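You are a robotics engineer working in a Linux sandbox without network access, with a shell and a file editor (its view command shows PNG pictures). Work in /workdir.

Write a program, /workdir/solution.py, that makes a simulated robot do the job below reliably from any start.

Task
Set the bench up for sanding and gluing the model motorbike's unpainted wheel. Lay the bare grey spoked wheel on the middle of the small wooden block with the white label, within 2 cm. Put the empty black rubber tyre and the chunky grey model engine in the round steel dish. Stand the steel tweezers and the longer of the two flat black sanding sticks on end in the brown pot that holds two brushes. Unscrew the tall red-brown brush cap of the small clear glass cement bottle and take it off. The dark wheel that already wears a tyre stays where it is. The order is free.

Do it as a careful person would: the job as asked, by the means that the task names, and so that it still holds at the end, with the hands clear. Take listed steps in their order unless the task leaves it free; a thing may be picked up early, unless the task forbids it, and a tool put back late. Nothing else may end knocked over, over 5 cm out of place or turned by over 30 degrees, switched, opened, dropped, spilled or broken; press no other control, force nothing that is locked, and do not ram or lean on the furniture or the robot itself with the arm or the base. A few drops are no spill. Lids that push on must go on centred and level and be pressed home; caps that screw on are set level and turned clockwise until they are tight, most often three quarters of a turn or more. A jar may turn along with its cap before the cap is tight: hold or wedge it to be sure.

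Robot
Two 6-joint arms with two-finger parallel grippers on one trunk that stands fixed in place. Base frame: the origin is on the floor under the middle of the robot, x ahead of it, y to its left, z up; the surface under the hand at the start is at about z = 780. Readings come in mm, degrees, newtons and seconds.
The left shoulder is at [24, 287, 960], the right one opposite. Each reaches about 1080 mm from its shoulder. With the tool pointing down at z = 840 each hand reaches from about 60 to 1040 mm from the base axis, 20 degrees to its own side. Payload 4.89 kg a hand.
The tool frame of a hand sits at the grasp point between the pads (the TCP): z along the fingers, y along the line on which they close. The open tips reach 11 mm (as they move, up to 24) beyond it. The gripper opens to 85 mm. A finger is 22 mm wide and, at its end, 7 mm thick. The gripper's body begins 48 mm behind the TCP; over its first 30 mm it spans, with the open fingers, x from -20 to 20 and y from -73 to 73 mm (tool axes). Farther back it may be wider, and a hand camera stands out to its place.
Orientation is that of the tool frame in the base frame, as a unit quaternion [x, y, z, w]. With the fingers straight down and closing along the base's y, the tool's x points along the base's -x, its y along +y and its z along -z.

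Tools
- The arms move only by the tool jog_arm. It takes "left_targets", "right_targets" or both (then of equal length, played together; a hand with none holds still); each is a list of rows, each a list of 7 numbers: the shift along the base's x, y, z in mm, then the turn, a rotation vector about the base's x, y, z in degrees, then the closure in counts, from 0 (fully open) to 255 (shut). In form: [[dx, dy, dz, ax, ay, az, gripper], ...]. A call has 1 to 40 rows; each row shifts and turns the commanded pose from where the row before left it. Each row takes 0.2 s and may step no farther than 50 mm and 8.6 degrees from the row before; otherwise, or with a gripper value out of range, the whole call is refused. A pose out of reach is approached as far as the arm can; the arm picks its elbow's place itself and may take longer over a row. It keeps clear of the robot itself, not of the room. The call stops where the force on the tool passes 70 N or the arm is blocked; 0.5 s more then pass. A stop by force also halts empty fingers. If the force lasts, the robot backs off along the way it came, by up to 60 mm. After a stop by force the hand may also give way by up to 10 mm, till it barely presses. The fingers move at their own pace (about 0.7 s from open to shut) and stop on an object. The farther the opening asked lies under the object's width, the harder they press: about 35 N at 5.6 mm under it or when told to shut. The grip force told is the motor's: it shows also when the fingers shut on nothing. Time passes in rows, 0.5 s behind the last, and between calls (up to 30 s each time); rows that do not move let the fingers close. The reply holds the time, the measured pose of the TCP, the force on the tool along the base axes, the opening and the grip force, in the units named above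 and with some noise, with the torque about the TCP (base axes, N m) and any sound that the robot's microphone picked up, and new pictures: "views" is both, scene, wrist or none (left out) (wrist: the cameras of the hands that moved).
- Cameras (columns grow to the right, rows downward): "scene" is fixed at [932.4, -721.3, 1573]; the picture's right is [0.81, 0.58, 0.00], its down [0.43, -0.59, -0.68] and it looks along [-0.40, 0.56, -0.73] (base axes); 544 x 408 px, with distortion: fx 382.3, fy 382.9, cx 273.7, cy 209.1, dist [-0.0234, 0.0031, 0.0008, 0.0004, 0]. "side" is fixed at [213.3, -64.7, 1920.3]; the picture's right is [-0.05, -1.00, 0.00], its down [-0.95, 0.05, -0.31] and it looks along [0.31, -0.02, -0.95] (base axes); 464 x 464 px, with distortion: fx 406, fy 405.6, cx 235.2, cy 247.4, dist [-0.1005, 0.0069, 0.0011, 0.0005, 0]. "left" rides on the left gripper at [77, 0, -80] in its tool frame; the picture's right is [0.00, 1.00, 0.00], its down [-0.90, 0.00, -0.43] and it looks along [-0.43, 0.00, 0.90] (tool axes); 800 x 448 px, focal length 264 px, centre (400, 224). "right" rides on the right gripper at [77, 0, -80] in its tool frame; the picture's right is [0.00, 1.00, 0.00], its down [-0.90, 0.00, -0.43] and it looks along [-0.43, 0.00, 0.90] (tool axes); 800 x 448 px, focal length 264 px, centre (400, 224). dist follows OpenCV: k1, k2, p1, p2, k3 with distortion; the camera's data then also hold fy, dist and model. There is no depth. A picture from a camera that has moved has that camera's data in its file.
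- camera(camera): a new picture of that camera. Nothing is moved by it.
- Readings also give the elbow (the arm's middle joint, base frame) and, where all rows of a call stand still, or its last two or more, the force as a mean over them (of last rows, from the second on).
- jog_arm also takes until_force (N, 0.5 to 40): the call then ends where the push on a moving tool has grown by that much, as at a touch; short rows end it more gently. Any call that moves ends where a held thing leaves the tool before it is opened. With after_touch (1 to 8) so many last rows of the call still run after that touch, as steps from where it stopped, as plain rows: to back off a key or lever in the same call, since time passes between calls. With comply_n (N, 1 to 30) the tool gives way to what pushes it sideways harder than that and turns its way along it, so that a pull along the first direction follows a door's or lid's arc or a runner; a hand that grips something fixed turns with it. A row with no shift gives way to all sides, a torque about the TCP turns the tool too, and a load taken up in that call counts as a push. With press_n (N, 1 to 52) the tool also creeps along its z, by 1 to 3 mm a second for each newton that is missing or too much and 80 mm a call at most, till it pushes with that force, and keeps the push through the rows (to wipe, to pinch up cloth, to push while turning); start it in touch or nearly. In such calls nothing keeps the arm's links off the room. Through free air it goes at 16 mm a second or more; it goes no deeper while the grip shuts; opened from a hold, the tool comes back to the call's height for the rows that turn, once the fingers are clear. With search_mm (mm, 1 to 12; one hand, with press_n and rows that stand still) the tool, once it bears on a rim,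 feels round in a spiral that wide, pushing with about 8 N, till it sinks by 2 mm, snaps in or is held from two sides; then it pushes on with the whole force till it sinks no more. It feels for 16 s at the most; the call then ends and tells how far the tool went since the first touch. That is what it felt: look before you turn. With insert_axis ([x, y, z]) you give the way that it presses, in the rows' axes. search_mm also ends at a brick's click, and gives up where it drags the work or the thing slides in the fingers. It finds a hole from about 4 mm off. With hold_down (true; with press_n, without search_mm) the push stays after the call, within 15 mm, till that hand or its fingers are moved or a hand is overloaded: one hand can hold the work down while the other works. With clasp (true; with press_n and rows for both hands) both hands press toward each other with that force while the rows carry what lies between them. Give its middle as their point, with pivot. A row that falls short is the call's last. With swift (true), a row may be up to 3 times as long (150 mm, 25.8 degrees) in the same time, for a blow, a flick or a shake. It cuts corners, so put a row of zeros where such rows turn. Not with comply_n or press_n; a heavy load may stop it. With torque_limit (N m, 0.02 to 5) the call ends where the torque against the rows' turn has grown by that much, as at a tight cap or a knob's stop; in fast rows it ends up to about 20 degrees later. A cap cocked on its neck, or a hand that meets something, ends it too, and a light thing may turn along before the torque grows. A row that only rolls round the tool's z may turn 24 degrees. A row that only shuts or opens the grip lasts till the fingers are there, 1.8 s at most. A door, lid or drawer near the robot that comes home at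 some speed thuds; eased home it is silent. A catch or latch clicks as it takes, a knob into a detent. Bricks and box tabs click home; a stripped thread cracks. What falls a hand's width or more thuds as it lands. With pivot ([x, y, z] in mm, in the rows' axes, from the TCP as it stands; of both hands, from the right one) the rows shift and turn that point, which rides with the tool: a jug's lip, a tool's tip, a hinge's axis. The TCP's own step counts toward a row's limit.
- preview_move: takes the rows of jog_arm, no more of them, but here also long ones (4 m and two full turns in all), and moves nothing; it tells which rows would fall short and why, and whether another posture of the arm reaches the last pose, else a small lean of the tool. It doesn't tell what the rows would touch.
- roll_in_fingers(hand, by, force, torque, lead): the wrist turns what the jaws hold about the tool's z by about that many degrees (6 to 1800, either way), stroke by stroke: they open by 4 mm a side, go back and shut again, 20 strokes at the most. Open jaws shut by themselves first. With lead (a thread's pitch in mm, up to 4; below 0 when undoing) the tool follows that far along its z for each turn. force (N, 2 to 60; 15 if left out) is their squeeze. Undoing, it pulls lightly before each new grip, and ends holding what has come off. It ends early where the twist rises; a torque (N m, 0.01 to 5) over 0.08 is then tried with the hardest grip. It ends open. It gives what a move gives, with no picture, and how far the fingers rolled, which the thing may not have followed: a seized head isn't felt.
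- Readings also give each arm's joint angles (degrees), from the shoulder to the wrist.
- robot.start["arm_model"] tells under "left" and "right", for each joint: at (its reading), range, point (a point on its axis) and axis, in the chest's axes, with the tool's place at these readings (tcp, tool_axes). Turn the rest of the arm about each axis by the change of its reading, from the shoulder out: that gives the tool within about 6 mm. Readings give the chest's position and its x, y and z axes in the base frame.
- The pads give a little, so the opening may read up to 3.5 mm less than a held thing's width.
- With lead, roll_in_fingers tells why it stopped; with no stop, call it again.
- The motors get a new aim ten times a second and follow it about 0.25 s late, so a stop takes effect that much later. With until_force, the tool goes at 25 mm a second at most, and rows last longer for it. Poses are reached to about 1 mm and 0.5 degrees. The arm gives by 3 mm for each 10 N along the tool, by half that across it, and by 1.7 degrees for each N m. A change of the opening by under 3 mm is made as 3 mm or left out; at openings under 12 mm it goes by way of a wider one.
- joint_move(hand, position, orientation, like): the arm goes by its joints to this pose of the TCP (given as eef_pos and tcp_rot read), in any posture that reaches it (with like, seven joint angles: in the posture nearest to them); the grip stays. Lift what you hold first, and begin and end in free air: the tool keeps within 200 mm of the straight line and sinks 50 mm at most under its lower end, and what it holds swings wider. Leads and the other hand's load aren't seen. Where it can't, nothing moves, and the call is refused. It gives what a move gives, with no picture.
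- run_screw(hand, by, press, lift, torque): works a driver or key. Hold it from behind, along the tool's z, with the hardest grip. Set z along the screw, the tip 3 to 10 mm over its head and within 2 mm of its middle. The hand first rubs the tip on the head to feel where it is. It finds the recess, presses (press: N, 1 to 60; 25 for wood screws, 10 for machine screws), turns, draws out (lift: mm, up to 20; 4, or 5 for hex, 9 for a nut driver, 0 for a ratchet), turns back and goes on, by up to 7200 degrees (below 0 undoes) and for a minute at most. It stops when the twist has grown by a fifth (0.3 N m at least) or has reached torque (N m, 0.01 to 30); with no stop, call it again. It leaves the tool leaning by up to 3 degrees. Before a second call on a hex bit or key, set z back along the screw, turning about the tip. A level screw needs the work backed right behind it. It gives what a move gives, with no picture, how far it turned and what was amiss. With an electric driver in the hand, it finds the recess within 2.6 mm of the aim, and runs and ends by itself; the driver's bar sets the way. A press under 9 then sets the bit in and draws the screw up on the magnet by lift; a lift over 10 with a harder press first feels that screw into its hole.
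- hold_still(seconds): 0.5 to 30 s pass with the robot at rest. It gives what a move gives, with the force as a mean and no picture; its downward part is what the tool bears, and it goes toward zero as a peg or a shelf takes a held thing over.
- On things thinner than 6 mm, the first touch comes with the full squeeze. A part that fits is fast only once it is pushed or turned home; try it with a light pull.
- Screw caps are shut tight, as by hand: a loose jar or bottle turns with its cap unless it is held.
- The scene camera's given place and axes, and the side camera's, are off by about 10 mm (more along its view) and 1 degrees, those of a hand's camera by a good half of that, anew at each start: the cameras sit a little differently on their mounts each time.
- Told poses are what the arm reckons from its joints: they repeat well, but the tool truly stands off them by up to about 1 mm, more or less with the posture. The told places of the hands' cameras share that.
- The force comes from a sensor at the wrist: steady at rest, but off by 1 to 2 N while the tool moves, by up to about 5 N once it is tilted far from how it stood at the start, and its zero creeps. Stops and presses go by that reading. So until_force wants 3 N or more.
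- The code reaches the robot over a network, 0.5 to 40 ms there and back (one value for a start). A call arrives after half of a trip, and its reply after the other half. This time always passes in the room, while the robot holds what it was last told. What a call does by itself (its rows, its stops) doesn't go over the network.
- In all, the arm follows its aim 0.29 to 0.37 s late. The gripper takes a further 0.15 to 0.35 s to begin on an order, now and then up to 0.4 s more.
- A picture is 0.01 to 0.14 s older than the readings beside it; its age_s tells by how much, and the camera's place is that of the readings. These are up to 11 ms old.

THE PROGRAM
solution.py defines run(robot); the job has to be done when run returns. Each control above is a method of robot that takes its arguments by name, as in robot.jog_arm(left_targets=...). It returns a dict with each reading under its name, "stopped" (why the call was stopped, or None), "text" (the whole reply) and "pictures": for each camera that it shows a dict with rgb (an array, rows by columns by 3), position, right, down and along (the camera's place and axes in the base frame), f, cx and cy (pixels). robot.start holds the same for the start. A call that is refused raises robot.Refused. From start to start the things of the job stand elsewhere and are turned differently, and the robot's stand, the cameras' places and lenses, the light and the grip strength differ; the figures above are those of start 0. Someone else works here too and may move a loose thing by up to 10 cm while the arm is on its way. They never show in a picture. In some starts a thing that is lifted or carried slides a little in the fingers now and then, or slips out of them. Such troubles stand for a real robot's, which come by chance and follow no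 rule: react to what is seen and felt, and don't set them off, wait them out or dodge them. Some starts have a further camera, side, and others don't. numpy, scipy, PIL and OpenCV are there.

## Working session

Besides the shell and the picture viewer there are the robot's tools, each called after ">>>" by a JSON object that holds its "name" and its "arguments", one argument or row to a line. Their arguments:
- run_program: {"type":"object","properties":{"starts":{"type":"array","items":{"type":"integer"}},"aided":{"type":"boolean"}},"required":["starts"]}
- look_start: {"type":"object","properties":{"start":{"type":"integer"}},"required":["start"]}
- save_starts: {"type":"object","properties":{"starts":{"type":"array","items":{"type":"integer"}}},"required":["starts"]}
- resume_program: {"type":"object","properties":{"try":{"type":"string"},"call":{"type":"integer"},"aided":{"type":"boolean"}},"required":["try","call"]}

Start 0 reads:
t: 0.0
left_eef_pos: [539.9, 150.6, 1078.4]
left_tcp_rot: [0.0, 1.0, 0.0, 0.0]
left_wrist_force: [0.0, 0.0, 0.0]
left_torque: [0.0, 0.0, 0.0]
left_opening: 85.1
left_grip_force: 0.0
left_joint angles: [15.2, 6.3, 0.0, 92.8, 99.1, 90.0, 15.2]
left_elbow: [102.9, 400.9, 1382.0]
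right_eef_pos: [519.1, -213.1, 1095.8]
right_tcp_rot: [0.0, 1.0, -0.001, 0.0]
right_wrist_force: [0.0, 0.0, 0.0]
right_torque: [0.0, 0.0, 0.0]
right_opening: 85.1
right_grip_force: 0.1
right_joint angles: [8.9, -0.5, 0.0, 97.4, 96.9, 90.1, 8.9]
right_elbow: [55.0, -413.9, 1385.1]
chest position: [-0.2, -0.1, 959.9]
chest axes: [[1.0, -0.0002, 0.0], [0.0002, 1.0, 0.0], [0.0, 0.0, 1.0]]
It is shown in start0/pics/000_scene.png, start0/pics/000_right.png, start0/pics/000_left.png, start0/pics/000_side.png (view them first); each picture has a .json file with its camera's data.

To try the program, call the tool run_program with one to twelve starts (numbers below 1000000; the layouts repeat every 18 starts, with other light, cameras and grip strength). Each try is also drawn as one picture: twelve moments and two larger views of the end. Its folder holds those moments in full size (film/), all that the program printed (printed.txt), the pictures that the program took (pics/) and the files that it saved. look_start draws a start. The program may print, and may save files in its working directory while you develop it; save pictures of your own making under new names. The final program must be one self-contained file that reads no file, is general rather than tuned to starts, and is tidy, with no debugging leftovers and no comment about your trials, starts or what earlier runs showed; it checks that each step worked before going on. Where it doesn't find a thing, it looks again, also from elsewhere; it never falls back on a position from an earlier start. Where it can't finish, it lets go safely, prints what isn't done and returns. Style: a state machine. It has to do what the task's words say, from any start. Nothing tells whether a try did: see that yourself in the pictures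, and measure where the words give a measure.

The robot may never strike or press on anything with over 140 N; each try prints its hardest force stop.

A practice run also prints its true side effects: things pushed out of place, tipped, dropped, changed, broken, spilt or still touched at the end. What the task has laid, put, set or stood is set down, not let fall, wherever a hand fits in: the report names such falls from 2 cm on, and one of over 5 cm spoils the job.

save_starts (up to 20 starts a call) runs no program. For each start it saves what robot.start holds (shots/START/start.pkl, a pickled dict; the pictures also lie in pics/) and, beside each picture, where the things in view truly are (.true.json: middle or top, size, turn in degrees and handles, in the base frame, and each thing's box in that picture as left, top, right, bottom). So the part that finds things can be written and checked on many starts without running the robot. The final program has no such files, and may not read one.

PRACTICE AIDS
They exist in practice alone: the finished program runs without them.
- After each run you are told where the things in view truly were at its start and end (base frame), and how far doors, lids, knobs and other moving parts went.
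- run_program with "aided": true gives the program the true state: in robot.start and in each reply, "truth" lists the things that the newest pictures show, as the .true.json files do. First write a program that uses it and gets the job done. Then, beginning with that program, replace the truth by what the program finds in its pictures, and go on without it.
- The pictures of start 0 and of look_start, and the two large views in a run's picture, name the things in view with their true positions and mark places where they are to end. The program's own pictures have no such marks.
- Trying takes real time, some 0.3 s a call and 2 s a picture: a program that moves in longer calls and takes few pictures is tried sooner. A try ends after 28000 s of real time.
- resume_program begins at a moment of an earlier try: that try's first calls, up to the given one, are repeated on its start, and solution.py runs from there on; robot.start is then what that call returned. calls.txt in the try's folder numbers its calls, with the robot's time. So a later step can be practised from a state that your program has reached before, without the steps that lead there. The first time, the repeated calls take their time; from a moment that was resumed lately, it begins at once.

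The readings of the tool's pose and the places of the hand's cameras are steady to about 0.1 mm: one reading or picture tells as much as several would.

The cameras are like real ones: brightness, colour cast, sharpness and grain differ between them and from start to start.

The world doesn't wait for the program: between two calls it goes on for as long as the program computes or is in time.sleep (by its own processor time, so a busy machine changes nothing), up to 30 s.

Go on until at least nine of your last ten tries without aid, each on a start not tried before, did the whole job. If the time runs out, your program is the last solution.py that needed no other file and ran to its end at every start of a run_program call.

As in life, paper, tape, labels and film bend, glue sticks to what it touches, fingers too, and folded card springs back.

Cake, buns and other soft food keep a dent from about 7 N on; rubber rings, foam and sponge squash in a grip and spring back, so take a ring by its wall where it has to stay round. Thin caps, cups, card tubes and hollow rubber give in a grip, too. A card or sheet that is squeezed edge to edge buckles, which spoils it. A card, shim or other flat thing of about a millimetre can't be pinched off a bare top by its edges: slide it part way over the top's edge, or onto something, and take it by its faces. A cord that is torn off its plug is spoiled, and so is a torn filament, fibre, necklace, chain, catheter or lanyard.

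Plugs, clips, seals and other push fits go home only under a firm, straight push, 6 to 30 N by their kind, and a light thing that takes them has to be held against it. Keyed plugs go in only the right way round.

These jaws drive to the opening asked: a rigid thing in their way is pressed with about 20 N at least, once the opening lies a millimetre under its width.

```bash
cd /workdir; ls -laR . | head -60; nproc; free -g; python3 -c "import sys, numpy, scipy, cv2, PIL; print(sys.version, numpy.__version__, scipy.__version__, cv2.__version__, PIL.__version__)"; pip list 2>/dev/null
```

```text
.:
total 16
drwxr-xr-x  4 agent agent 4096 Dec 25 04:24 .
drwxr-xr-x 22 root  root  4096 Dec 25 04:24 ..
drwxr-xr-x  2 agent agent 4096 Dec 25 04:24 pics
drwxr-xr-x  3 agent agent 4096 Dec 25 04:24 start0

./pics:
total 8
drwxr-xr-x 2 agent agent 4096 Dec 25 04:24 .
drwxr-xr-x 4 agent agent 4096 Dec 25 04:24 ..

./start0:
total 12
drwxr-xr-x 3 agent agent 4096 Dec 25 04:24 .
drwxr-xr-x 4 agent agent 4096 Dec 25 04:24 ..
drwxr-xr-x 2 agent agent 4096 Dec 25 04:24 pics

./start0/pics:
total 1820
drwxr-xr-x 2 agent agent   4096 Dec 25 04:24 .
drwxr-xr-x 3 agent agent   4096 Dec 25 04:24 ..
-rw-r--r-- 1 agent agent    195 Jan  1  1970 000_left.json
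-rw-r--r-- 1 agent agent 550651 Jan  1  1970 000_left.png
-rw-r--r-- 1 agent agent    195 Jan  1  1970 000_right.json
-rw-r--r-- 1 agent agent 574512 Jan  1  1970 000_right.png
-rw-r--r-- 1 agent agent    273 Jan  1  1970 000_scene.json
-rw-r--r-- 1 agent agent 368473 Jan  1  1970 000_scene.png
-rw-r--r-- 1 agent agent    275 Jan  1  1970 000_side.json
-rw-r--r-- 1 agent agent 339450 Jan  1  1970 000_side.png
2
               total        used        free      shared  buff/cache   available
Mem:               3           0           3           0           0           3
Swap:              0           0           0
3.13.15 (main, Aug  5 2026, 12:25:43) [GCC 15.3.0] 2.3.5 1.16.1 4.12.0 12.3.0
```

View /workdir/start0/pics/000_scene.png

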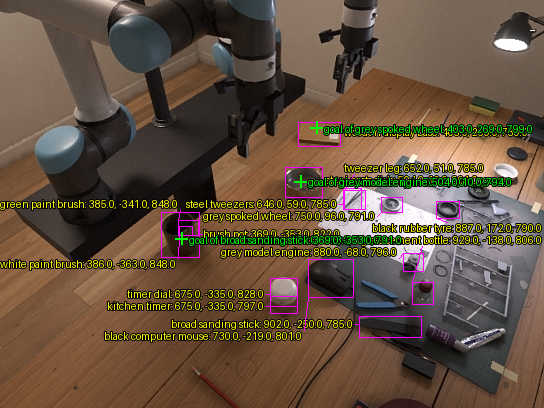

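View /workdir/start0/pics/000_right.png

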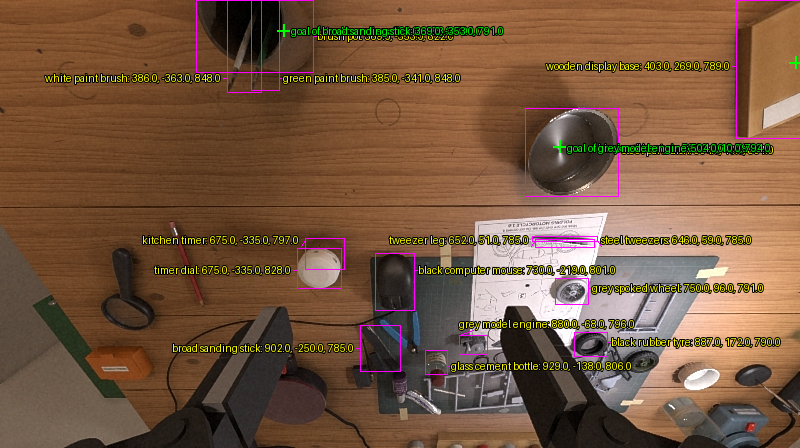

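View /workdir/start0/pics/000_left.png

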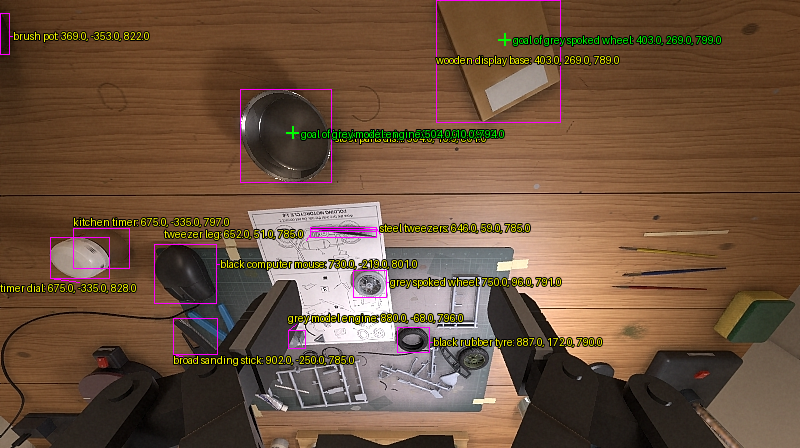

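View /workdir/start0/pics/000_side.png

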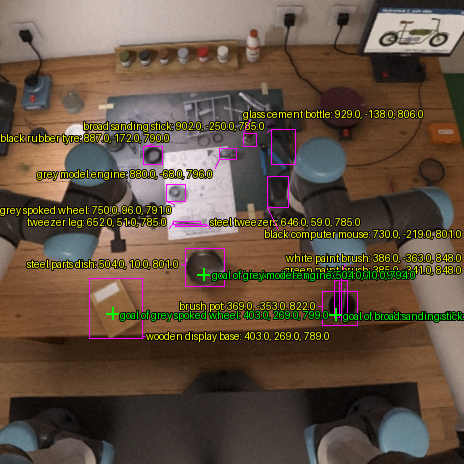

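>>> {"name": "save_starts", "arguments": {
  "starts": [0,1,2,3,4,5,6,7,8,9,10,11,12,13,14,15,16,17]
}}

```text
shots/0: start.pkl, pics/000_scene.true.json, pics/000_right.true.json, pics/000_left.true.json, pics/000_side.true.json
shots/1: start.pkl, pics/000_scene.true.json, pics/000_right.true.json, pics/000_left.true.json, pics/000_side.true.json
shots/2: start.pkl, pics/000_scene.true.json, pics/000_right.true.json, pics/000_left.true.json, pics/000_side.true.json
shots/3: start.pkl, pics/000_scene.true.json, pics/000_right.true.json, pics/000_left.true.json, pics/000_side.true.json
shots/4: start.pkl, pics/000_scene.true.json, pics/000_right.true.json, pics/000_left.true.json, pics/000_side.true.json
shots/5: start.pkl, pics/000_scene.true.json, pics/000_right.true.json, pics/000_left.true.json, pics/000_side.true.json
shots/6: start.pkl, pics/000_scene.true.json, pics/000_right.true.json, pics/000_left.true.json, pics/000_side.true.json
shots/7: start.pkl, pics/000_scene.true.json, pics/000_right.true.json, pics/000_left.true.json, pics/000_side.true.json
shots/8: start.pkl, pics/000_scene.true.json, pics/000_right.true.json, pics/000_left.true.json, pics/000_side.true.json
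shots/9: start.pkl, pics/000_scene.true.json, pics/000_right.true.json, pics/000_left.true.json, pics/000_side.true.json
shots/10: start.pkl, pics/000_scene.true.json, pics/000_right.true.json, pics/000_left.true.json, pics/000_side.true.json
shots/11: start.pkl, pics/000_scene.true.json, pics/000_right.true.json, pics/000_left.true.json, pics/000_side.true.json
shots/12: start.pkl, pics/000_scene.true.json, pics/000_right.true.json, pics/000_left.true.json, pics/000_side.true.json
shots/13: start.pkl, pics/000_scene.true.json, pics/000_right.true.json, pics/000_left.true.json, pics/000_side.true.json
shots/14: start.pkl, pics/000_scene.true.json, pics/000_right.true.json, pics/000_left.true.json, pics/000_side.true.json
shots/15: start.pkl, pics/000_scene.true.json, pics/000_right.true.json, pics/000_left.true.json, pics/000_side.true.json
shots/16: start.pkl, pics/000_scene.true.json, pics/000_right.true.json, pics/000_left.true.json, pics/000_side.true.json
shots/17: start.pkl, pics/000_scene.true.json, pics/000_right.true.json, pics/000_left.true.json, pics/000_side.true.json
```

```bash
cd /workdir; cat start0/pics/*.json; ls -R shots | head -40
```

```text
{"position": [462.9, 151.3, 1157.4], "right": [0.0002, 1.0, -0.0003], "down": [0.9027, -0.0001, 0.4304], "along": [0.4304, -0.0004, -0.9027], "f": 264.4, "cx": 400.0, "cy": 224.0, "age_s": 0.035}{"position": [441.2, -213.6, 1175.0], "right": [0.0003, 1.0, -0.0017], "down": [0.9027, 0.0005, 0.4302], "along": [0.4302, -0.0017, -0.9027], "f": 264.4, "cx": 400.0, "cy": 224.0, "age_s": 0.042}{"position": [932.4, -721.3, 1573.0], "right": [0.8122, 0.5834, 0.0], "down": [0.4257, -0.5925, -0.6839], "along": [-0.399, 0.5554, -0.7296], "f": 382.3, "cx": 273.7, "cy": 209.1, "fy": 382.9, "dist": [-0.0234, 0.0031, 0.0008, 0.0004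, 0], "model": "radial", "age_s": 0.046}{"position": [213.3, -64.7, 1920.3], "right": [-0.0523, -0.9986, 0.0], "down": [-0.9493, 0.0497, -0.3106], "along": [0.3101, -0.0162, -0.9506], "f": 406.0, "cx": 235.2, "cy": 247.4, "fy": 405.6, "dist": [-0.1005, 0.0069, 0.0011, 0.0005, 0], "model": "radial", "age_s": 0.039}shots:
0
1
10
11
12
13
14
15
16
17
2
3
4
5
6
7
8
9

shots/0:
pics
start.pkl

shots/0/pics:
000_left.json
000_left.png
000_left.true.json
000_right.json
000_right.png
000_right.true.json
000_scene.json
000_scene.png
000_scene.true.json
000_side.json
000_side.png
000_side.true.json

shots/1:
pics
```

```bash
cd /workdir; cat shots/0/pics/000_side.true.json; echo; python3 -c "
import pickle
d=pickle.load(open('shots/0/start.pkl','rb'))
for k,v in d.items():
    if k=='pictures':
        for c,p in v.items(): print(c,{a:(b if a!='rgb' else b.shape) for a,b in p.items()})
    else: print(k,repr(v))
"
```

```text
{"time_s": 0.0, "things": [{"name": "grey spoked wheel", "centre": [750.0, 96.0, 791.0], "size": [56.0, 56.0, 15.0], "yaw": -97.0, "tilt": 0, "foot_top_z": [783.0, 798.0], "box": [166, 184, 185, 201]}, {"name": "wooden display base", "centre": [403.0, 269.0, 789.0], "size": [100.0, 140.0, 18.0], "yaw": 118.0, "tilt": 0, "foot_top_z": [780.0, 797.0], "box": [89, 278, 142, 338]}, {"name": "black rubber tyre", "centre": [887.0, 172.0, 790.0], "corners": [[918.0, 172.0, 790.0], [887.0, 203.0, 790.0], [856.0, 172.0, 790.0], [887.0, 141.0, 790.0]], "top_z": 796.0, "box": [143, 146, 162, 164]}, {"name": "dish", "top": [504.0, 10.0, 794.0], "size": [68.0, 68.0], "yaw": -150.0}, {"name": "grey model engine", "centre": [880.0, -68.0, 796.0], "size": [54.0, 40.0, 26.0], "yaw": 93.0, "tilt": 0, "foot_top_z": [783.0, 809.0], "box": [219, 148, 236, 159]}, {"name": "steel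 tweezers", "centre": [646.0, 59.0, 785.0], "size": [105.0, 7.0, 9.0], "yaw": 85.0, "tilt": 1, "foot_top_z": [779.0, 790.0], "box": [175, 224, 206, 226]}, {"name": "brush pot", "centre": [369.0, -353.0, 822.0], "size": [80.0, 80.0, 85.0], "yaw": 3.0, "tilt": 0, "foot_top_z": [780.0, 865.0], "box": [322, 291, 357, 325]}, {"name": "broad sanding stick", "centre": [902.0, -250.0, 785.0], "size": [135.0, 22.0, 4.0], "yaw": -154.0, "tilt": 0, "foot_top_z": [783.0, 787.0], "box": [271, 129, 295, 164]}, {"name": "glass cement bottle", "centre": [929.0, -138.0, 806.0], "size": [42.0, 42.0, 47.0], "yaw": -94.0, "tilt": 0, "foot_top_z": [783.0, 830.0], "box": [243, 133, 256, 146]}, {"name": "green paint brush", "centre": [385.0, -341.0, 848.0], "size": [5.0, 4.0, 150.0], "yaw": 94.0, "tilt": 39, "foot_top_z": [788.0, 907.0], "box": [334, 280, 339, 317]}, {"name": "steel parts dish", "centre": [504.0, 10.0, 801.0], "size": [110.0, 107.0, 42.0], "yaw": -150.0, "tilt": 0, "foot_top_z": [780.0, 822.0], "box": [185, 248, 224, 286]}, {"name": "white paint brush", "centre": [386.0, -363.0, 848.0], "size": [5.0, 4.0, 150.0], "yaw": 93.0, "tilt": 39, "foot_top_z": [788.0, 907.0], "box": [341, 280, 347, 320]}, {"name": "tweezer leg", "centre": [652.0, 51.0, 785.0], "moves": "turns", "axis": [-0.01, -0.02, 1.0], "pivot": [646.0, 21.0, 784.0], "now": -0.0, "shut_open": [0.0, 6.0], "box": [173, 221, 200, 224]}, {"name": "timer dial", "centre": [675.0, -335.0, 828.0], "moves": "turns", "axis": [0.0, 0.0, -1.0], "pivot": [675.0, -335.0, 819.0], "now": 0.0, "shut_open": [0.0, 355.0]}, {"name": "kitchen timer", "centre": [675.0, -335.0, 797.0], "size": [62.0, 62.0, 34.0], "yaw": -90.0, "tilt": 0, "foot_top_z": [780.0, 814.0]}, {"name": "black computer mouse", "centre": [730.0, -219.0, 801.0], "size":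 [66.0, 112.0, 36.0], "yaw": -87.0, "tilt": 0, "foot_top_z": [783.0, 819.0], "box": [267, 176, 288, 207]}]}
stopped None
text 't: 0.0\nleft_eef_pos: [539.9, 150.6, 1078.4]\nleft_tcp_rot: [0.0, 1.0, 0.0, 0.0]\nleft_wrist_force: [0.0, 0.0, 0.0]\nleft_torque: [0.0, 0.0, 0.0]\nleft_opening: 85.1\nleft_grip_force: 0.0\nleft_joint angles: [15.2, 6.3, 0.0, 92.8, 99.1, 90.0, 15.2]\nleft_elbow: [102.9, 400.9, 1382.0]\nright_eef_pos: [519.1, -213.1, 1095.8]\nright_tcp_rot: [0.0, 1.0, -0.001, 0.0]\nright_wrist_force: [0.0, 0.0, 0.0]\nright_torque: [0.0, 0.0, 0.0]\nright_opening: 85.1\nright_grip_force: 0.1\nright_joint angles: [8.9, -0.5, 0.0, 97.4, 96.9, 90.1, 8.9]\nright_elbow: [55.0, -413.9, 1385.1]\nchest position: [-0.2, -0.1, 959.9]\nchest axes: [[1.0, -0.0002, 0.0], [0.0002, 1.0, 0.0], [0.0, 0.0, 1.0]]'
t 0.0
left_eef_pos [539.9, 150.6, 1078.4]
left_tcp_rot [0.0, 1.0, 0.0, 0.0]
left_wrist_force [0.0, 0.0, 0.0]
left_torque [0.0, 0.0, 0.0]
left_opening 85.1
left_grip_force 0.0
left_joint angles [15.2, 6.3, 0.0, 92.8, 99.1, 90.0, 15.2]
left_elbow [102.9, 400.9, 1382.0]
right_eef_pos [519.1, -213.1, 1095.8]
right_tcp_rot [0.0, 1.0, -0.001, 0.0]
right_wrist_force [0.0, 0.0, 0.0]
right_torque [0.0, 0.0, 0.0]
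right_opening 85.1
right_grip_force 0.1
right_joint angles [8.9, -0.5, 0.0, 97.4, 96.9, 90.1, 8.9]
right_elbow [55.0, -413.9, 1385.1]
chest position [-0.2, -0.1, 959.9]
chest axes [[1.0, -0.0002, 0.0], [0.0002, 1.0, 0.0], [0.0, 0.0, 1.0]]
scene {'position': array([ 932.4, -721.3, 1573. ]), 'right': array([0.8122, 0.5834, 0.    ]), 'down': array([ 0.4257, -0.5925, -0.6839]), 'along': array([-0.399 ,  0.5554, -0.7296]), 'f': 382.3, 'cx': 273.7, 'cy': 209.1, 'fy': 382.9, 'dist': array([-0.0234,  0.0031,  0.0008,  0.0004,  0.    ]), 'model': 'radial', 'age_s': 0.046, 'rgb': (408, 544, 3)}
right {'position': array([ 441.2, -213.6, 1175. ]), 'right': array([ 3.0e-04,  1.0e+00, -1.7e-03]), 'down': array([9.027e-01, 5.000e-04, 4.302e-01]), 'along': array([ 0.4302, -0.0017, -0.9027]), 'f': 264.4, 'cx': 400.0, 'cy': 224.0, 'age_s': 0.042, 'rgb': (448, 800, 3)}
left {'position': array([ 462.9,  151.3, 1157.4]), 'right': array([ 2.e-04,  1.e+00, -3.e-04]), 'down': array([ 9.027e-01, -1.000e-04,  4.304e-01]), 'along': array([ 4.304e-01, -4.000e-04, -9.027e-01]), 'f': 264.4, 'cx': 400.0, 'cy': 224.0, 'age_s': 0.035, 'rgb': (448, 800, 3)}
side {'position': array([ 213.3,  -64.7, 1920.3]), 'right': array([-0.0523, -0.9986,  0.    ]), 'down': array([-0.9493,  0.0497, -0.3106]), 'along': array([ 0.3101, -0.0162, -0.9506]), 'f': 406.0, 'cx': 235.2, 'cy': 247.4, 'fy': 405.6, 'dist': array([-0.1005,  0.0069,  0.0011,  0.0005,  0.    ]), 'model': 'radial', 'age_s': 0.039, 'rgb': (464, 464, 3)}
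arm_model {'left': {'at': [15.2, 6.31, 0.0, 92.81, 99.12, 90.0, 15.2], 'range': [[-170.0, 170.0], [-95.0, 112.0], [0.0, 0.0], [2.0, 164.0], [-66.0, 273.0], [-170.0, 170.0], [-175.0, 175.0]], 'point': [[60.0, 420.0, 0.0], [23.8, 286.8, 0.0], [23.8, 286.8, 0.0], [103.3, 401.0, 422.4], [476.8, 299.5, 360.2], [443.5, 176.9, 360.2], [539.9, 150.7, 260.2]], 'axis': [[0.0, 0.0, -1.0], [0.2622, 0.965, 0.0], [0.0, 0.0, 0.0], [0.2622, 0.965, 0.0], [-0.2622, -0.965, 0.0], [0.965, -0.2622, -0.0002], [0.0002, 0.0, 1.0]], 'slides': [False, False, False, False, False, False, False], 'tcp': [539.9, 150.7, 118.2], 'tool_axes': [[-1.0, 0.0, 0.0002], [0.0, 1.0, 0.0], [-0.0002, 0.0, -1.0]]}, 'right': {'at': [8.87, -0.47, 0.0, 97.36, 96.85, 90.06, 8.89], 'range': [[-170.0, 170.0], [-95.0, 112.0], [0.0, 0.0], [2.0, 164.0], [-66.0, 273.0], [-170.0, 170.0], [-175.0, 175.0]], 'point': [[60.0, -420.0, 0.0], [38.7, -283.7, 0.0], [38.7, -283.7, 0.0], [55.5, -413.6, 425.0], [440.0, -353.6, 377.9], [420.5, -228.2, 377.9], [519.2, -212.9, 277.9]], 'axis': [[0.0, 0.0, 1.0], [-0.1541, 0.9881, 0.0], [0.0, 0.0, 0.0], [-0.1541, 0.9881, 0.0], [0.1541, -0.9881, 0.0], [-0.9881, -0.1541, 0.0007], [-0.0005, -0.0012, -1.0]], 'slides': [False, False, False, False, False, False, False], 'tcp': [519.1, -213.0, 135.8], 'tool_axes': [[-1.0, 0.0004, 0.0005], [0.0004, 1.0, -0.0012], [-0.0005, -0.0012, -1.0]]}}
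```

```bash
cd /workdir; mkdir -p tools view; cat > tools/truth.py <<'E'
import json,glob,pickle,numpy as np
def truth(s):
    T={}
    for f in sorted(glob.glob(f'/workdir/shots/{s}/pics/*.true.json')):
        for t in json.load(open(f))['things']:
            T.setdefault(t['name'],t)
    return T
def start(s): return pickle.load(open(f'/workdir/shots/{s}/start.pkl','rb'))
E
python3 - <<'E'
import sys; sys.path.insert(0,'tools')
from truth import *
names=['grey spoked wheel','wooden display base','black rubber tyre','steel parts dish','grey model engine','steel tweezers','brush pot','broad sanding stick','glass cement bottle']
for n in names:
    print(n)
    for s in range(18):
        t=truth(s).get(n)
        if t: print('  ',s,t['centre'],t.get('size'),t.get('yaw'),t.get('foot_top_z',t.get('top_z')))
        else: print('  ',s,None)
for s in range(18):
    d=start(s)
    print(s,d['left_eef_pos'],d['right_eef_pos'],d['chest position'],[ (k,v['rgb'].shape[:2],round(v['f'])) for k,v in d['pictures'].items()], [k for k in truth(s) if k not in names])
E
```

```text
grey spoked wheel
   0 [750.0, 96.0, 791.0] [56.0, 56.0, 15.0] -97.0 [783.0, 798.0]
   1 [571.0, 105.0, 791.0] [56.0, 56.0, 15.0] -141.0 [783.0, 798.0]
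   2 [830.0, 176.0, 791.0] [56.0, 56.0, 15.0] -75.0 [783.0, 798.0]
   3 [780.0, 26.0, 791.0] [56.0, 56.0, 15.0] -75.0 [783.0, 798.0]
   4 [657.0, 36.0, 791.0] [56.0, 56.0, 15.0] 126.0 [783.0, 798.0]
   5 [780.0, 76.0, 791.0] [56.0, 56.0, 15.0] -75.0 [783.0, 798.0]
   6 [762.0, 69.0, 791.0] [56.0, 56.0, 15.0] -122.0 [783.0, 798.0]
   7 [730.0, 26.0, 791.0] [56.0, 56.0, 15.0] -75.0 [783.0, 798.0]
   8 [640.0, -73.0, 788.0] [56.0, 56.0, 15.0] -142.0 [780.0, 795.0]
   9 [617.0, 201.0, 791.0] [56.0, 56.0, 15.0] 59.0 [783.0, 798.0]
   10 [780.0, 25.0, 791.0] [56.0, 56.0, 15.0] -75.0 [783.0, 798.0]
   11 [696.0, -25.0, 791.0] [56.0, 56.0, 15.0] 0.0 [783.0, 799.0]
   12 [816.0, 148.0, 791.0] [56.0, 56.0, 15.0] -63.0 [783.0, 798.0]
   13 [871.0, 200.0, 791.0] [56.0, 56.0, 15.0] -82.0 [783.0, 798.0]
   14 [643.0, 167.0, 791.0] [56.0, 56.0, 15.0] -95.0 [783.0, 798.0]
   15 [739.0, 165.0, 791.0] [56.0, 56.0, 15.0] -165.0 [783.0, 798.0]
   16 [632.0, 57.0, 791.0] [56.0, 56.0, 15.0] 113.0 [783.0, 798.0]
   17 [830.0, 26.0, 791.0] [56.0, 56.0, 15.0] -75.0 [783.0, 798.0]
wooden display base
   0 [403.0, 269.0, 789.0] [100.0, 140.0, 18.0] 118.0 [780.0, 797.0]
   1 [426.0, 330.0, 789.0] [100.0, 140.0, 18.0] 98.0 [780.0, 797.0]
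   2 [490.0, 409.0, 789.0] [100.0, 140.0, 18.0] 140.0 [780.0, 797.0]
   3 [461.0, 285.0, 789.0] [100.0, 140.0, 18.0] -155.0 [780.0, 797.0]
   4 [292.0, 312.0, 789.0] [100.0, 140.0, 18.0] -166.0 [780.0, 797.0]
   5 [471.0, 448.0, 789.0] [100.0, 140.0, 18.0] 155.0 [780.0, 797.0]
   6 [419.0, 297.0, 789.0] [100.0, 140.0, 18.0] 142.0 [780.0, 797.0]
   7 [269.0, 194.0, 789.0] [100.0, 140.0, 18.0] 47.0 [780.0, 797.0]
   8 [546.0, 179.0, 789.0] [100.0, 140.0, 18.0] -107.0 [780.0, 797.0]
   9 [420.0, 426.0, 789.0] [100.0, 140.0, 18.0] -26.0 [780.0, 797.0]
   10 [335.0, 227.0, 789.0] [100.0, 140.0, 18.0] 6.0 [780.0, 797.0]
   11 [360.0, 302.0, 789.0] [100.0, 140.0, 18.0] 25.0 [780.0, 797.0]
   12 [378.0, 269.0, 789.0] [100.0, 140.0, 18.0] 158.0 [780.0, 797.0]
   13 [545.0, 427.0, 789.0] [100.0, 140.0, 18.0] 20.0 [780.0, 797.0]
   14 [359.0, 442.0, 789.0] [100.0, 140.0, 18.0] -24.0 [780.0, 797.0]
   15 [354.0, 434.0, 789.0] [100.0, 140.0, 18.0] 15.0 [780.0, 797.0]
   16 [389.0, 463.0, 789.0] [100.0, 140.0, 18.0] -171.0 [780.0, 797.0]
   17 [422.0, 357.0, 789.0] [100.0, 140.0, 18.0] 53.0 [780.0, 797.0]
black rubber tyre
   0 [887.0, 172.0, 790.0] None None 796.0
   1 [737.0, 172.0, 790.0] None None 796.0
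   2 [836.0, 322.0, 790.0] None None 796.0
   3 [787.0, 172.0, 790.0] None None 796.0
   4 [786.0, 272.0, 790.0] None None 796.0
   5 [786.0, 222.0, 790.0] None None 796.0
   6 [787.0, 172.0, 790.0] None None 796.0
   7 [736.0, 172.0, 790.0] None None 796.0
   8 [887.0, 122.0, 790.0] None None 796.0
   9 [787.0, 272.0, 790.0] None None 796.0
   10 [787.0, 172.0, 790.0] None None 796.0
   11 [737.0, 222.0, 790.0] None None 796.0
   12 [837.0, 272.0, 790.0] None None 796.0
   13 [887.0, 322.0, 790.0] None None 796.0
   14 [737.0, 222.0, 790.0] None None 796.0
   15 [837.0, 222.0, 790.0] None None 796.0
   16 [736.0, 272.0, 790.0] None None 796.0
   17 [837.0, 172.0, 790.0] None None 796.0
steel parts dish
   0 [504.0, 10.0, 801.0] [110.0, 107.0, 42.0] -150.0 [780.0, 822.0]
   1 None
   2 None
   3 None
   4 None
   5 None
   6 None
   7 None
   8 None
   9 None
   10 None
   11 None
   12 None
   13 None
   14 None
   15 None
   16 [384.0, 179.0, 801.0] [110.0, 107.0, 42.0] 88.0 [780.0, 822.0]
   17 None
grey model engine
   0 [880.0, -68.0, 796.0] [54.0, 40.0, 26.0] 93.0 [783.0, 809.0]
   1 [589.0, -30.0, 796.0] [54.0, 40.0, 26.0] -48.0 [783.0, 809.0]
   2 [586.0, 164.0, 793.0] [54.0, 40.0, 26.0] 94.0 [780.0, 806.0]
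   3 [797.0, 103.0, 796.0] [54.0, 40.0, 26.0] -96.0 [783.0, 810.0]
   4 [768.0, 176.0, 796.0] [54.0, 40.0, 26.0] 175.0 [783.0, 809.0]
   5 [671.0, 135.0, 796.0] [54.0, 40.0, 26.0] -133.0 [783.0, 809.0]
   6 [558.0, 21.0, 793.0] [54.0, 40.0, 26.0] 141.0 [780.0, 807.0]
   7 [722.0, -71.0, 796.0] [54.0, 40.0, 26.0] -89.0 [783.0, 810.0]
   8 [750.0, 54.0, 796.0] [54.0, 40.0, 26.0] 33.0 [783.0, 809.0]
   9 [716.0, 211.0, 796.0] [54.0, 40.0, 26.0] 74.0 [783.0, 809.0]
   10 [608.0, -47.0, 796.0] [54.0, 40.0, 26.0] -94.0 [783.0, 809.0]
   11 [496.0, 19.0, 793.0] [54.0, 40.0, 26.0] -124.0 [780.0, 807.0]
   12 [710.0, 152.0, 796.0] [54.0, 40.0, 26.0] 103.0 [783.0, 809.0]
   13 [783.0, 216.0, 796.0] [54.0, 40.0, 26.0] 26.0 [783.0, 809.0]
   14 [642.0, -24.0, 796.0] [54.0, 40.0, 26.0] -165.0 [783.0, 810.0]
   15 [582.0, 132.0, 793.0] [54.0, 40.0, 26.0] -106.0 [780.0, 806.0]
   16 [642.0, 135.0, 796.0] [54.0, 40.0, 26.0] -177.0 [783.0, 809.0]
   17 [706.0, 93.0, 796.0] [54.0, 40.0, 26.0] -156.0 [783.0, 809.0]
steel tweezers
   0 [646.0, 59.0, 785.0] [105.0, 7.0, 9.0] 85.0 [779.0, 790.0]
   1 [486.0, 8.0, 785.0] [105.0, 7.0, 9.0] 52.0 [779.0, 790.0]
   2 [775.0, 103.0, 788.0] [105.0, 7.0, 9.0] -176.0 [782.0, 793.0]
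   3 [686.0, 26.0, 788.0] [105.0, 7.0, 9.0] -128.0 [782.0, 793.0]
   4 [616.0, 169.0, 788.0] [105.0, 7.0, 9.0] 178.0 [782.0, 793.0]
   5 [726.0, -12.0, 788.0] [105.0, 7.0, 9.0] -155.0 [782.0, 793.0]
   6 [664.0, -43.0, 788.0] [105.0, 7.0, 9.0] -150.0 [782.0, 793.0]
   7 [592.0, 45.0, 788.0] [105.0, 7.0, 9.0] 3.0 [782.0, 793.0]
   8 [797.0, -86.0, 788.0] [105.0, 7.0, 9.0] 50.0 [782.0, 793.0]
   9 [679.0, 87.0, 788.0] [105.0, 7.0, 9.0] 92.0 [782.0, 793.0]
   10 [556.0, -60.0, 785.0] [105.0, 7.0, 9.0] 112.0 [780.0, 790.0]
   11 [661.0, 66.0, 788.0] [105.0, 7.0, 9.0] 75.0 [782.0, 793.0]
   12 [684.0, 99.0, 788.0] [105.0, 7.0, 9.0] -174.0 [782.0, 793.0]
   13 [745.0, 107.0, 788.0] [105.0, 7.0, 9.0] 117.0 [782.0, 793.0]
   14 [635.0, 70.0, 788.0] [105.0, 7.0, 9.0] -87.0 [782.0, 793.0]
   15 [667.0, 26.0, 788.0] [105.0, 7.0, 9.0] -137.0 [782.0, 793.0]
   16 [661.0, 177.0, 788.0] [105.0, 7.0, 9.0] 1.0 [782.0, 793.0]
   17 [706.0, -72.0, 788.0] [105.0, 7.0, 9.0] 76.0 [782.0, 794.0]
brush pot
   0 [369.0, -353.0, 822.0] [80.0, 80.0, 85.0] 3.0 [780.0, 865.0]
   1 [220.0, -187.0, 822.0] [80.0, 80.0, 85.0] -155.0 [780.0, 865.0]
   2 [406.0, -198.0, 822.0] [80.0, 80.0, 85.0] -4.0 [780.0, 865.0]
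   3 [490.0, -149.0, 822.0] [80.0, 80.0, 85.0] 87.0 [780.0, 865.0]
   4 [310.0, -110.0, 822.0] [80.0, 80.0, 85.0] -82.0 [780.0, 865.0]
   5 [408.0, -106.0, 822.0] [80.0, 80.0, 85.0] -104.0 [780.0, 865.0]
   6 [426.0, -382.0, 822.0] [80.0, 80.0, 85.0] 155.0 [780.0, 865.0]
   7 [274.0, -380.0, 822.0] [80.0, 80.0, 85.0] 43.0 [780.0, 865.0]
   8 [362.0, -297.0, 822.0] [80.0, 80.0, 85.0] -83.0 [780.0, 865.0]
   9 [323.0, -31.0, 822.0] [80.0, 80.0, 85.0] -96.0 [780.0, 865.0]
   10 [433.0, -264.0, 822.0] [80.0, 80.0, 85.0] 167.0 [780.0, 865.0]
   11 [399.0, -375.0, 822.0] [80.0, 80.0, 85.0] -51.0 [780.0, 865.0]
   12 [489.0, -20.0, 822.0] [80.0, 80.0, 85.0] 127.0 [780.0, 865.0]
   13 [377.0, -154.0, 822.0] [80.0, 80.0, 85.0] -167.0 [780.0, 865.0]
   14 [236.0, -285.0, 822.0] [80.0, 80.0, 85.0] -33.0 [780.0, 865.0]
   15 [398.0, -215.0, 822.0] [80.0, 80.0, 85.0] 70.0 [780.0, 865.0]
   16 [227.0, -139.0, 822.0] [80.0, 80.0, 85.0] 136.0 [780.0, 865.0]
   17 [376.0, -441.0, 822.0] [80.0, 80.0, 85.0] 165.0 [780.0, 865.0]
broad sanding stick
   0 [902.0, -250.0, 785.0] [135.0, 22.0, 4.0] -154.0 [783.0, 787.0]
   1 [752.0, -250.0, 785.0] [135.0, 22.0, 4.0] -154.0 [783.0, 787.0]
   2 [852.0, -100.0, 785.0] [135.0, 22.0, 4.0] -154.0 [783.0, 787.0]
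   3 [802.0, -250.0, 785.0] [135.0, 22.0, 4.0] -154.0 [783.0, 787.0]
   4 [802.0, -150.0, 785.0] [135.0, 22.0, 4.0] -154.0 [783.0, 787.0]
   5 [802.0, -200.0, 785.0] [135.0, 22.0, 4.0] -154.0 [783.0, 787.0]
   6 [802.0, -250.0, 785.0] [135.0, 22.0, 4.0] -154.0 [783.0, 787.0]
   7 [752.0, -250.0, 785.0] [135.0, 22.0, 4.0] -154.0 [783.0, 787.0]
   8 [902.0, -300.0, 785.0] [135.0, 22.0, 4.0] -154.0 [783.0, 787.0]
   9 [802.0, -150.0, 785.0] [135.0, 22.0, 4.0] -154.0 [783.0, 787.0]
   10 [802.0, -250.0, 785.0] [135.0, 22.0, 4.0] -154.0 [783.0, 787.0]
   11 [752.0, -200.0, 785.0] [135.0, 22.0, 4.0] -154.0 [783.0, 787.0]
   12 [852.0, -150.0, 785.0] [135.0, 22.0, 4.0] -154.0 [783.0, 787.0]
   13 [902.0, -100.0, 785.0] [135.0, 22.0, 4.0] -154.0 [783.0, 787.0]
   14 [752.0, -200.0, 785.0] [135.0, 22.0, 4.0] -154.0 [783.0, 787.0]
   15 [852.0, -200.0, 785.0] [135.0, 22.0, 4.0] -154.0 [783.0, 787.0]
   16 [752.0, -150.0, 785.0] [135.0, 22.0, 4.0] -154.0 [783.0, 787.0]
   17 [852.0, -250.0, 785.0] [135.0, 22.0, 4.0] -154.0 [783.0, 787.0]
glass cement bottle
   0 [929.0, -138.0, 806.0] [42.0, 42.0, 47.0] -94.0 [783.0, 830.0]
   1 [779.0, -138.0, 806.0] [42.0, 42.0, 47.0] -94.0 [783.0, 830.0]
   2 [879.0, 12.0, 806.0] [42.0, 42.0, 47.0] -94.0 [783.0, 830.0]
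   3 [829.0, -138.0, 806.0] [42.0, 42.0, 47.0] -94.0 [783.0, 830.0]
   4 [829.0, -38.0, 806.0] [42.0, 42.0, 47.0] -94.0 [783.0, 830.0]
   5 [829.0, -88.0, 806.0] [42.0, 42.0, 47.0] -94.0 [783.0, 830.0]
   6 [829.0, -138.0, 806.0] [42.0, 42.0, 47.0] -94.0 [783.0, 830.0]
   7 [779.0, -138.0, 806.0] [42.0, 42.0, 47.0] -94.0 [783.0, 830.0]
   8 [929.0, -188.0, 806.0] [42.0, 42.0, 47.0] -94.0 [783.0, 830.0]
   9 [829.0, -38.0, 806.0] [42.0, 42.0, 47.0] -94.0 [783.0, 830.0]
   10 [829.0, -138.0, 806.0] [42.0, 42.0, 47.0] -94.0 [783.0, 830.0]
   11 [779.0, -88.0, 806.0] [42.0, 42.0, 47.0] -94.0 [783.0, 830.0]
   12 [879.0, -38.0, 806.0] [42.0, 42.0, 47.0] -94.0 [783.0, 830.0]
   13 [929.0, 12.0, 806.0] [42.0, 42.0, 47.0] -94.0 [783.0, 830.0]
   14 [779.0, -88.0, 806.0] [42.0, 42.0, 47.0] -94.0 [783.0, 830.0]
   15 [879.0, -88.0, 806.0] [42.0, 42.0, 47.0] -94.0 [783.0, 830.0]
   16 [779.0, -38.0, 806.0] [42.0, 42.0, 47.0] -94.0 [783.0, 830.0]
   17 [879.0, -138.0, 806.0] [42.0, 42.0, 47.0] -94.0 [783.0, 830.0]
0 [539.9, 150.6, 1078.4] [519.1, -213.1, 1095.8] [-0.2, -0.1, 959.9] [('scene', (408, 544), 382), ('right', (448, 800), 264), ('left', (448, 800), 264), ('side', (464, 464), 406)] ['dish', 'green paint brush', 'white paint brush', 'tweezer leg', 'timer dial', 'kitchen timer', 'black computer mouse']
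1 [505.1, 243.4, 1157.5] [518.1, -213.4, 1157.2] [0.0, -0.2, 959.9] [('scene', (408, 544), 378), ('right', (448, 800), 264), ('left', (448, 800), 264), ('side', (464, 464), 578)] ['dish', 'lamp head', 'timer dial', 'left mouse button', 'right mouse button', 'black computer mouse', 'scroll wheel', 'kitchen timer']
2 [589.6, 407.9, 1080.6] [538.0, -160.5, 1147.4] [-0.1, -0.1, 960.0] [('scene', (408, 544), 538), ('right', (448, 800), 264), ('left', (448, 800), 264), ('side', (464, 464), 371)] ['dish', 'lamp head', 'green paint brush', 'white paint brush', 'timer dial', 'narrow sprue', 'kitchen timer', 'right mouse button']
3 [541.9, 253.0, 1103.4] [526.7, -191.7, 1159.5] [-0.0, 0.1, 960.0] [('scene', (408, 544), 448), ('right', (448, 800), 264), ('left', (448, 800), 264), ('side', (464, 464), 462)] ['dish', 'lamp head', 'white paint brush', 'green paint brush', 'narrow sprue', 'timer dial', 'left mouse button', 'right mouse button']
4 [496.6, 260.2, 1171.9] [545.6, -129.8, 1151.5] [-0.0, 0.1, 960.0] [('scene', (408, 544), 360), ('right', (448, 800), 264), ('left', (448, 800), 264), ('side', (464, 464), 443)] ['dish', 'timer dial', 'right mouse button', 'left mouse button', 'black computer mouse', 'kitchen timer', 'green paint brush', 'lamp head']
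5 [522.5, 202.6, 1117.9] [534.9, -168.5, 1172.0] [-0.2, -0.2, 960.0] [('scene', (408, 544), 538), ('right', (448, 800), 264), ('left', (448, 800), 264), ('side', (464, 464), 458)] ['dish', 'green paint brush', 'white paint brush', 'timer dial', 'left mouse button', 'right mouse button', 'instruction sheet', 'lamp head']
6 [542.8, 139.9, 1159.1] [521.4, -206.2, 1109.1] [-0.2, 0.2, 960.2] [('scene', (408, 544), 382), ('right', (448, 800), 264), ('left', (448, 800), 264), ('side', (464, 464), 400)] ['dish', 'timer dial', 'left mouse button', 'white paint brush', 'right mouse button', 'black computer mouse', 'scroll wheel', 'green paint brush']
7 [533.7, 172.2, 1160.6] [640.5, -337.4, 1093.4] [-0.1, -0.1, 959.9] [('scene', (408, 544), 380), ('right', (448, 800), 264), ('left', (448, 800), 264), ('side', (464, 464), 407)] ['dish', 'timer dial', 'right mouse button', 'scroll wheel', 'left mouse button', 'kitchen timer', 'black computer mouse', 'lamp head']
8 [543.7, 137.0, 1138.6] [527.8, -275.0, 1136.9] [-0.1, 0.1, 959.9] [('scene', (408, 544), 420), ('right', (448, 800), 264), ('left', (448, 800), 264), ('side', (464, 464), 388)] ['dish', 'green paint brush', 'white paint brush', 'timer dial', 'kitchen timer', 'black computer mouse', 'left mouse button', 'right mouse button']
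9 [506.3, 318.1, 1115.8] [588.2, -169.9, 1093.1] [0.0, 0.0, 960.0] [('scene', (408, 544), 406), ('right', (448, 800), 264), ('left', (448, 800), 264), ('side', (464, 464), 413)] ['dish', 'timer dial', 'right mouse button', 'left mouse button', 'kitchen timer', 'black computer mouse', 'scroll wheel', 'lamp head']
10 [530.2, 181.6, 1169.4] [496.7, -259.2, 1151.5] [-0.1, -0.0, 960.0] [('scene', (408, 544), 396), ('right', (448, 800), 264), ('left', (448, 800), 264), ('side', (464, 464), 458)] ['dish', 'white paint brush', 'green paint brush', 'timer dial', 'lamp head', 'kitchen timer', 'right mouse button', 'left mouse button']
11 [506.9, 240.3, 1123.8] [522.5, -200.9, 1157.2] [0.1, -0.2, 959.8] [('scene', (408, 544), 416), ('right', (448, 800), 264), ('left', (448, 800), 264), ('side', (464, 464), 357)] ['dish', 'lamp head', 'timer dial', 'right mouse button', 'left mouse button', 'black computer mouse', 'scroll wheel', 'kitchen timer']
12 [483.8, 283.3, 1104.1] [540.8, -143.7, 1093.8] [0.1, -0.2, 960.1] [('scene', (408, 544), 538), ('right', (448, 800), 264), ('left', (448, 800), 264), ('side', (464, 464), 458)] ['dish', 'green paint brush', 'white paint brush', 'timer dial', 'kitchen timer', 'right mouse button', 'black computer mouse', 'left mouse button']
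13 [585.7, 412.9, 1107.5] [553.6, -84.3, 1100.2] [0.0, -0.2, 960.1] [('scene', (408, 544), 443), ('right', (448, 800), 264), ('left', (448, 800), 264), ('side', (464, 464), 377)] ['dish', 'timer dial', 'white paint brush', 'green paint brush', 'lamp head', 'kitchen timer', 'black computer mouse', 'left mouse button']
14 [532.5, 176.2, 1176.8] [570.4, -212.1, 1142.4] [-0.0, 0.1, 960.1] [('scene', (408, 544), 423), ('right', (448, 800), 264), ('left', (448, 800), 264), ('side', (464, 464), 421)] ['dish', 'timer dial', 'right mouse button', 'left mouse button', 'scroll wheel', 'black computer mouse', 'kitchen timer', 'lamp head']
15 [509.9, 232.7, 1079.9] [596.9, -271.5, 1101.2] [-0.1, -0.2, 960.2] [('scene', (408, 544), 538), ('right', (448, 800), 264), ('left', (448, 800), 264), ('side', (464, 464), 419)] ['dish', 'timer dial', 'kitchen timer', 'right mouse button', 'white paint brush', 'black computer mouse', 'left mouse button', 'scroll wheel']
16 [479.8, 290.2, 1116.1] [536.5, -161.8, 1170.4] [-0.0, -0.0, 960.1] [('scene', (408, 544), 538), ('right', (448, 800), 264), ('left', (448, 800), 264), ('side', (464, 464), 416)] ['dish', 'timer dial', 'lamp head', 'right mouse button', 'left mouse button', 'narrow sprue', 'scroll wheel']
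17 [525.4, 197.7, 1106.4] [537.5, -315.8, 1155.0] [0.1, 0.0, 960.0] [('scene', (408, 544), 390), ('right', (448, 800), 264), ('left', (448, 800), 264), ('side', (464, 464), 403)] ['dish', 'timer dial', 'kitchen timer', 'white paint brush', 'green paint brush', 'lamp head', 'right mouse button', 'black computer mouse']
```

```bash
cd /workdir; python3 - <<'E'
import sys; sys.path.insert(0,'tools')
from truth import *
import cv2
for s in range(18):
    T=truth(s); d=start(s)
    print(s,T['dish']['top'], 'scene',d['pictures']['scene']['position'],'side',d['pictures']['side']['position'], [ (k,T[k]['centre']) for k in ('kitchen timer','black computer mouse','lamp head','narrow sprue','instruction sheet') if k in T])
for cam in ('scene','side'):
    ims=[cv2.imread(f'shots/{s}/pics/000_{cam}.png') for s in range(18)]
    for k in range(2):
        cv2.imwrite(f'view/all_{cam}{k}.png',np.vstack([np.hstack(ims[k*9+r*3:k*9+r*3+3]) for r in range(3)]))
for k in range(5):
    rows=[np.hstack([cv2.imread(f'shots/{s}/pics/000_{c}.png') for c in ('right','left')]) for s in range(k*4,min(18,k*4+4))]
    cv2.imwrite(f'view/all_w{k}.png',np.vstack(rows))
E
```

```text
0 [504.0, 10.0, 794.0] scene [ 932.4 -721.3 1573. ] side [ 213.3  -64.7 1920.3] [('kitchen timer', [675.0, -335.0, 797.0]), ('black computer mouse', [730.0, -219.0, 801.0])]
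1 [259.0, 68.0, 794.0] scene [ 802.9 -402.8 1801.1] side [ 826.5  363.9 2246.1] [('kitchen timer', [525.0, -335.0, 797.0]), ('black computer mouse', [580.0, -219.0, 801.0]), ('lamp head', [690.0, 468.0, 1173.0])]
2 [362.0, 248.0, 794.0] scene [1060.   940.6 1912.4] side [ 287.4  -78.9 1921.3] [('kitchen timer', [625.0, -185.0, 797.0]), ('lamp head', [790.0, 618.0, 1173.0]), ('narrow sprue', [748.0, 407.0, 787.0])]
3 [320.0, -42.0, 794.0] scene [1078.8  400.9 1672.6] side [ 340.4  148.7 1892.5] [('lamp head', [740.0, 468.0, 1173.0]), ('narrow sprue', [698.0, 257.0, 787.0])]
4 [329.0, 46.0, 794.0] scene [1021.6   59.1 1785.6] side [ 181.   136.9 1919.2] [('kitchen timer', [575.0, -235.0, 797.0]), ('black computer mouse', [630.0, -119.0, 801.0]), ('lamp head', [740.0, 568.0, 1173.0])]
5 [351.0, 37.0, 794.0] scene [ 485.1 1217.  1807.9] side [ 684.9  237.2 1968.5] [('lamp head', [740.0, 518.0, 1173.0]), ('instruction sheet', [657.0, 75.0, 783.0])]
6 [358.0, -28.0, 794.0] scene [1030.9  253.1 1736.3] side [ 238.1  -43.7 1891.8] [('black computer mouse', [630.0, -219.0, 801.0])]
7 [230.0, 8.0, 794.0] scene [1008.2  164.3 1689.3] side [ 430.  -246.5 1920. ] [('kitchen timer', [525.0, -335.0, 797.0]), ('black computer mouse', [580.0, -219.0, 801.0]), ('lamp head', [690.0, 468.0, 1173.0])]
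8 [439.0, -46.0, 794.0] scene [ 946.3  433.8 1755.9] side [ 225.  -140.3 1925.1] [('kitchen timer', [675.0, -385.0, 797.0]), ('black computer mouse', [730.0, -269.0, 801.0])]
9 [366.0, 83.0, 794.0] scene [1076.8  228.8 1785.2] side [ 217.4  -12.3 1942.7] [('kitchen timer', [575.0, -235.0, 797.0]), ('black computer mouse', [630.0, -119.0, 801.0]), ('lamp head', [740.0, 568.0, 1173.0])]
10 [358.0, -102.0, 794.0] scene [ 941.8  377.7 1720.4] side [ 334.2   -2.5 1893.7] [('kitchen timer', [575.0, -335.0, 797.0]), ('lamp head', [740.0, 468.0, 1173.0])]
11 [247.0, 92.0, 794.0] scene [ 917.  -633.6 1565. ] side [ 280.1   95.8 1904.8] [('kitchen timer', [525.0, -285.0, 797.0]), ('black computer mouse', [580.0, -169.0, 801.0]), ('lamp head', [690.0, 518.0, 1173.0])]
12 [344.0, 87.0, 794.0] scene [1023.   709.2 1993.6] side [ 907.1   93.5 1843.3] [('kitchen timer', [625.0, -235.0, 797.0]), ('black computer mouse', [680.0, -119.0, 801.0])]
13 [399.0, 127.0, 794.0] scene [1015.1  812.5 1585.1] side [ 288.2   66.  1954.1] [('kitchen timer', [675.0, -185.0, 797.0]), ('black computer mouse', [730.0, -69.0, 801.0]), ('lamp head', [840.0, 618.0, 1173.0])]
14 [404.0, -165.0, 794.0] scene [1022.2  556.5 1655.9] side [ 268.7 -104.9 1983.3] [('kitchen timer', [525.0, -285.0, 797.0]), ('black computer mouse', [580.0, -169.0, 801.0]), ('lamp head', [690.0, 518.0, 1173.0])]
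15 [423.0, 44.0, 794.0] scene [ 999.7  900.2 1989.5] side [ 209.1    4.  1929.1] [('kitchen timer', [625.0, -285.0, 797.0]), ('black computer mouse', [680.0, -169.0, 801.0])]
16 [384.0, 179.0, 794.0] scene [ 495.6 1353.3 1686.3] side [ 751.3  304.6 1943. ] [('lamp head', [690.0, 568.0, 1173.0]), ('narrow sprue', [648.0, 357.0, 787.0])]
17 [386.0, -196.0, 794.0] scene [ 977.3 -726.2 1567.9] side [ 173.5 -115.9 1939.7] [('kitchen timer', [625.0, -335.0, 797.0]), ('black computer mouse', [680.0, -219.0, 801.0]), ('lamp head', [790.0, 468.0, 1173.0])]
```

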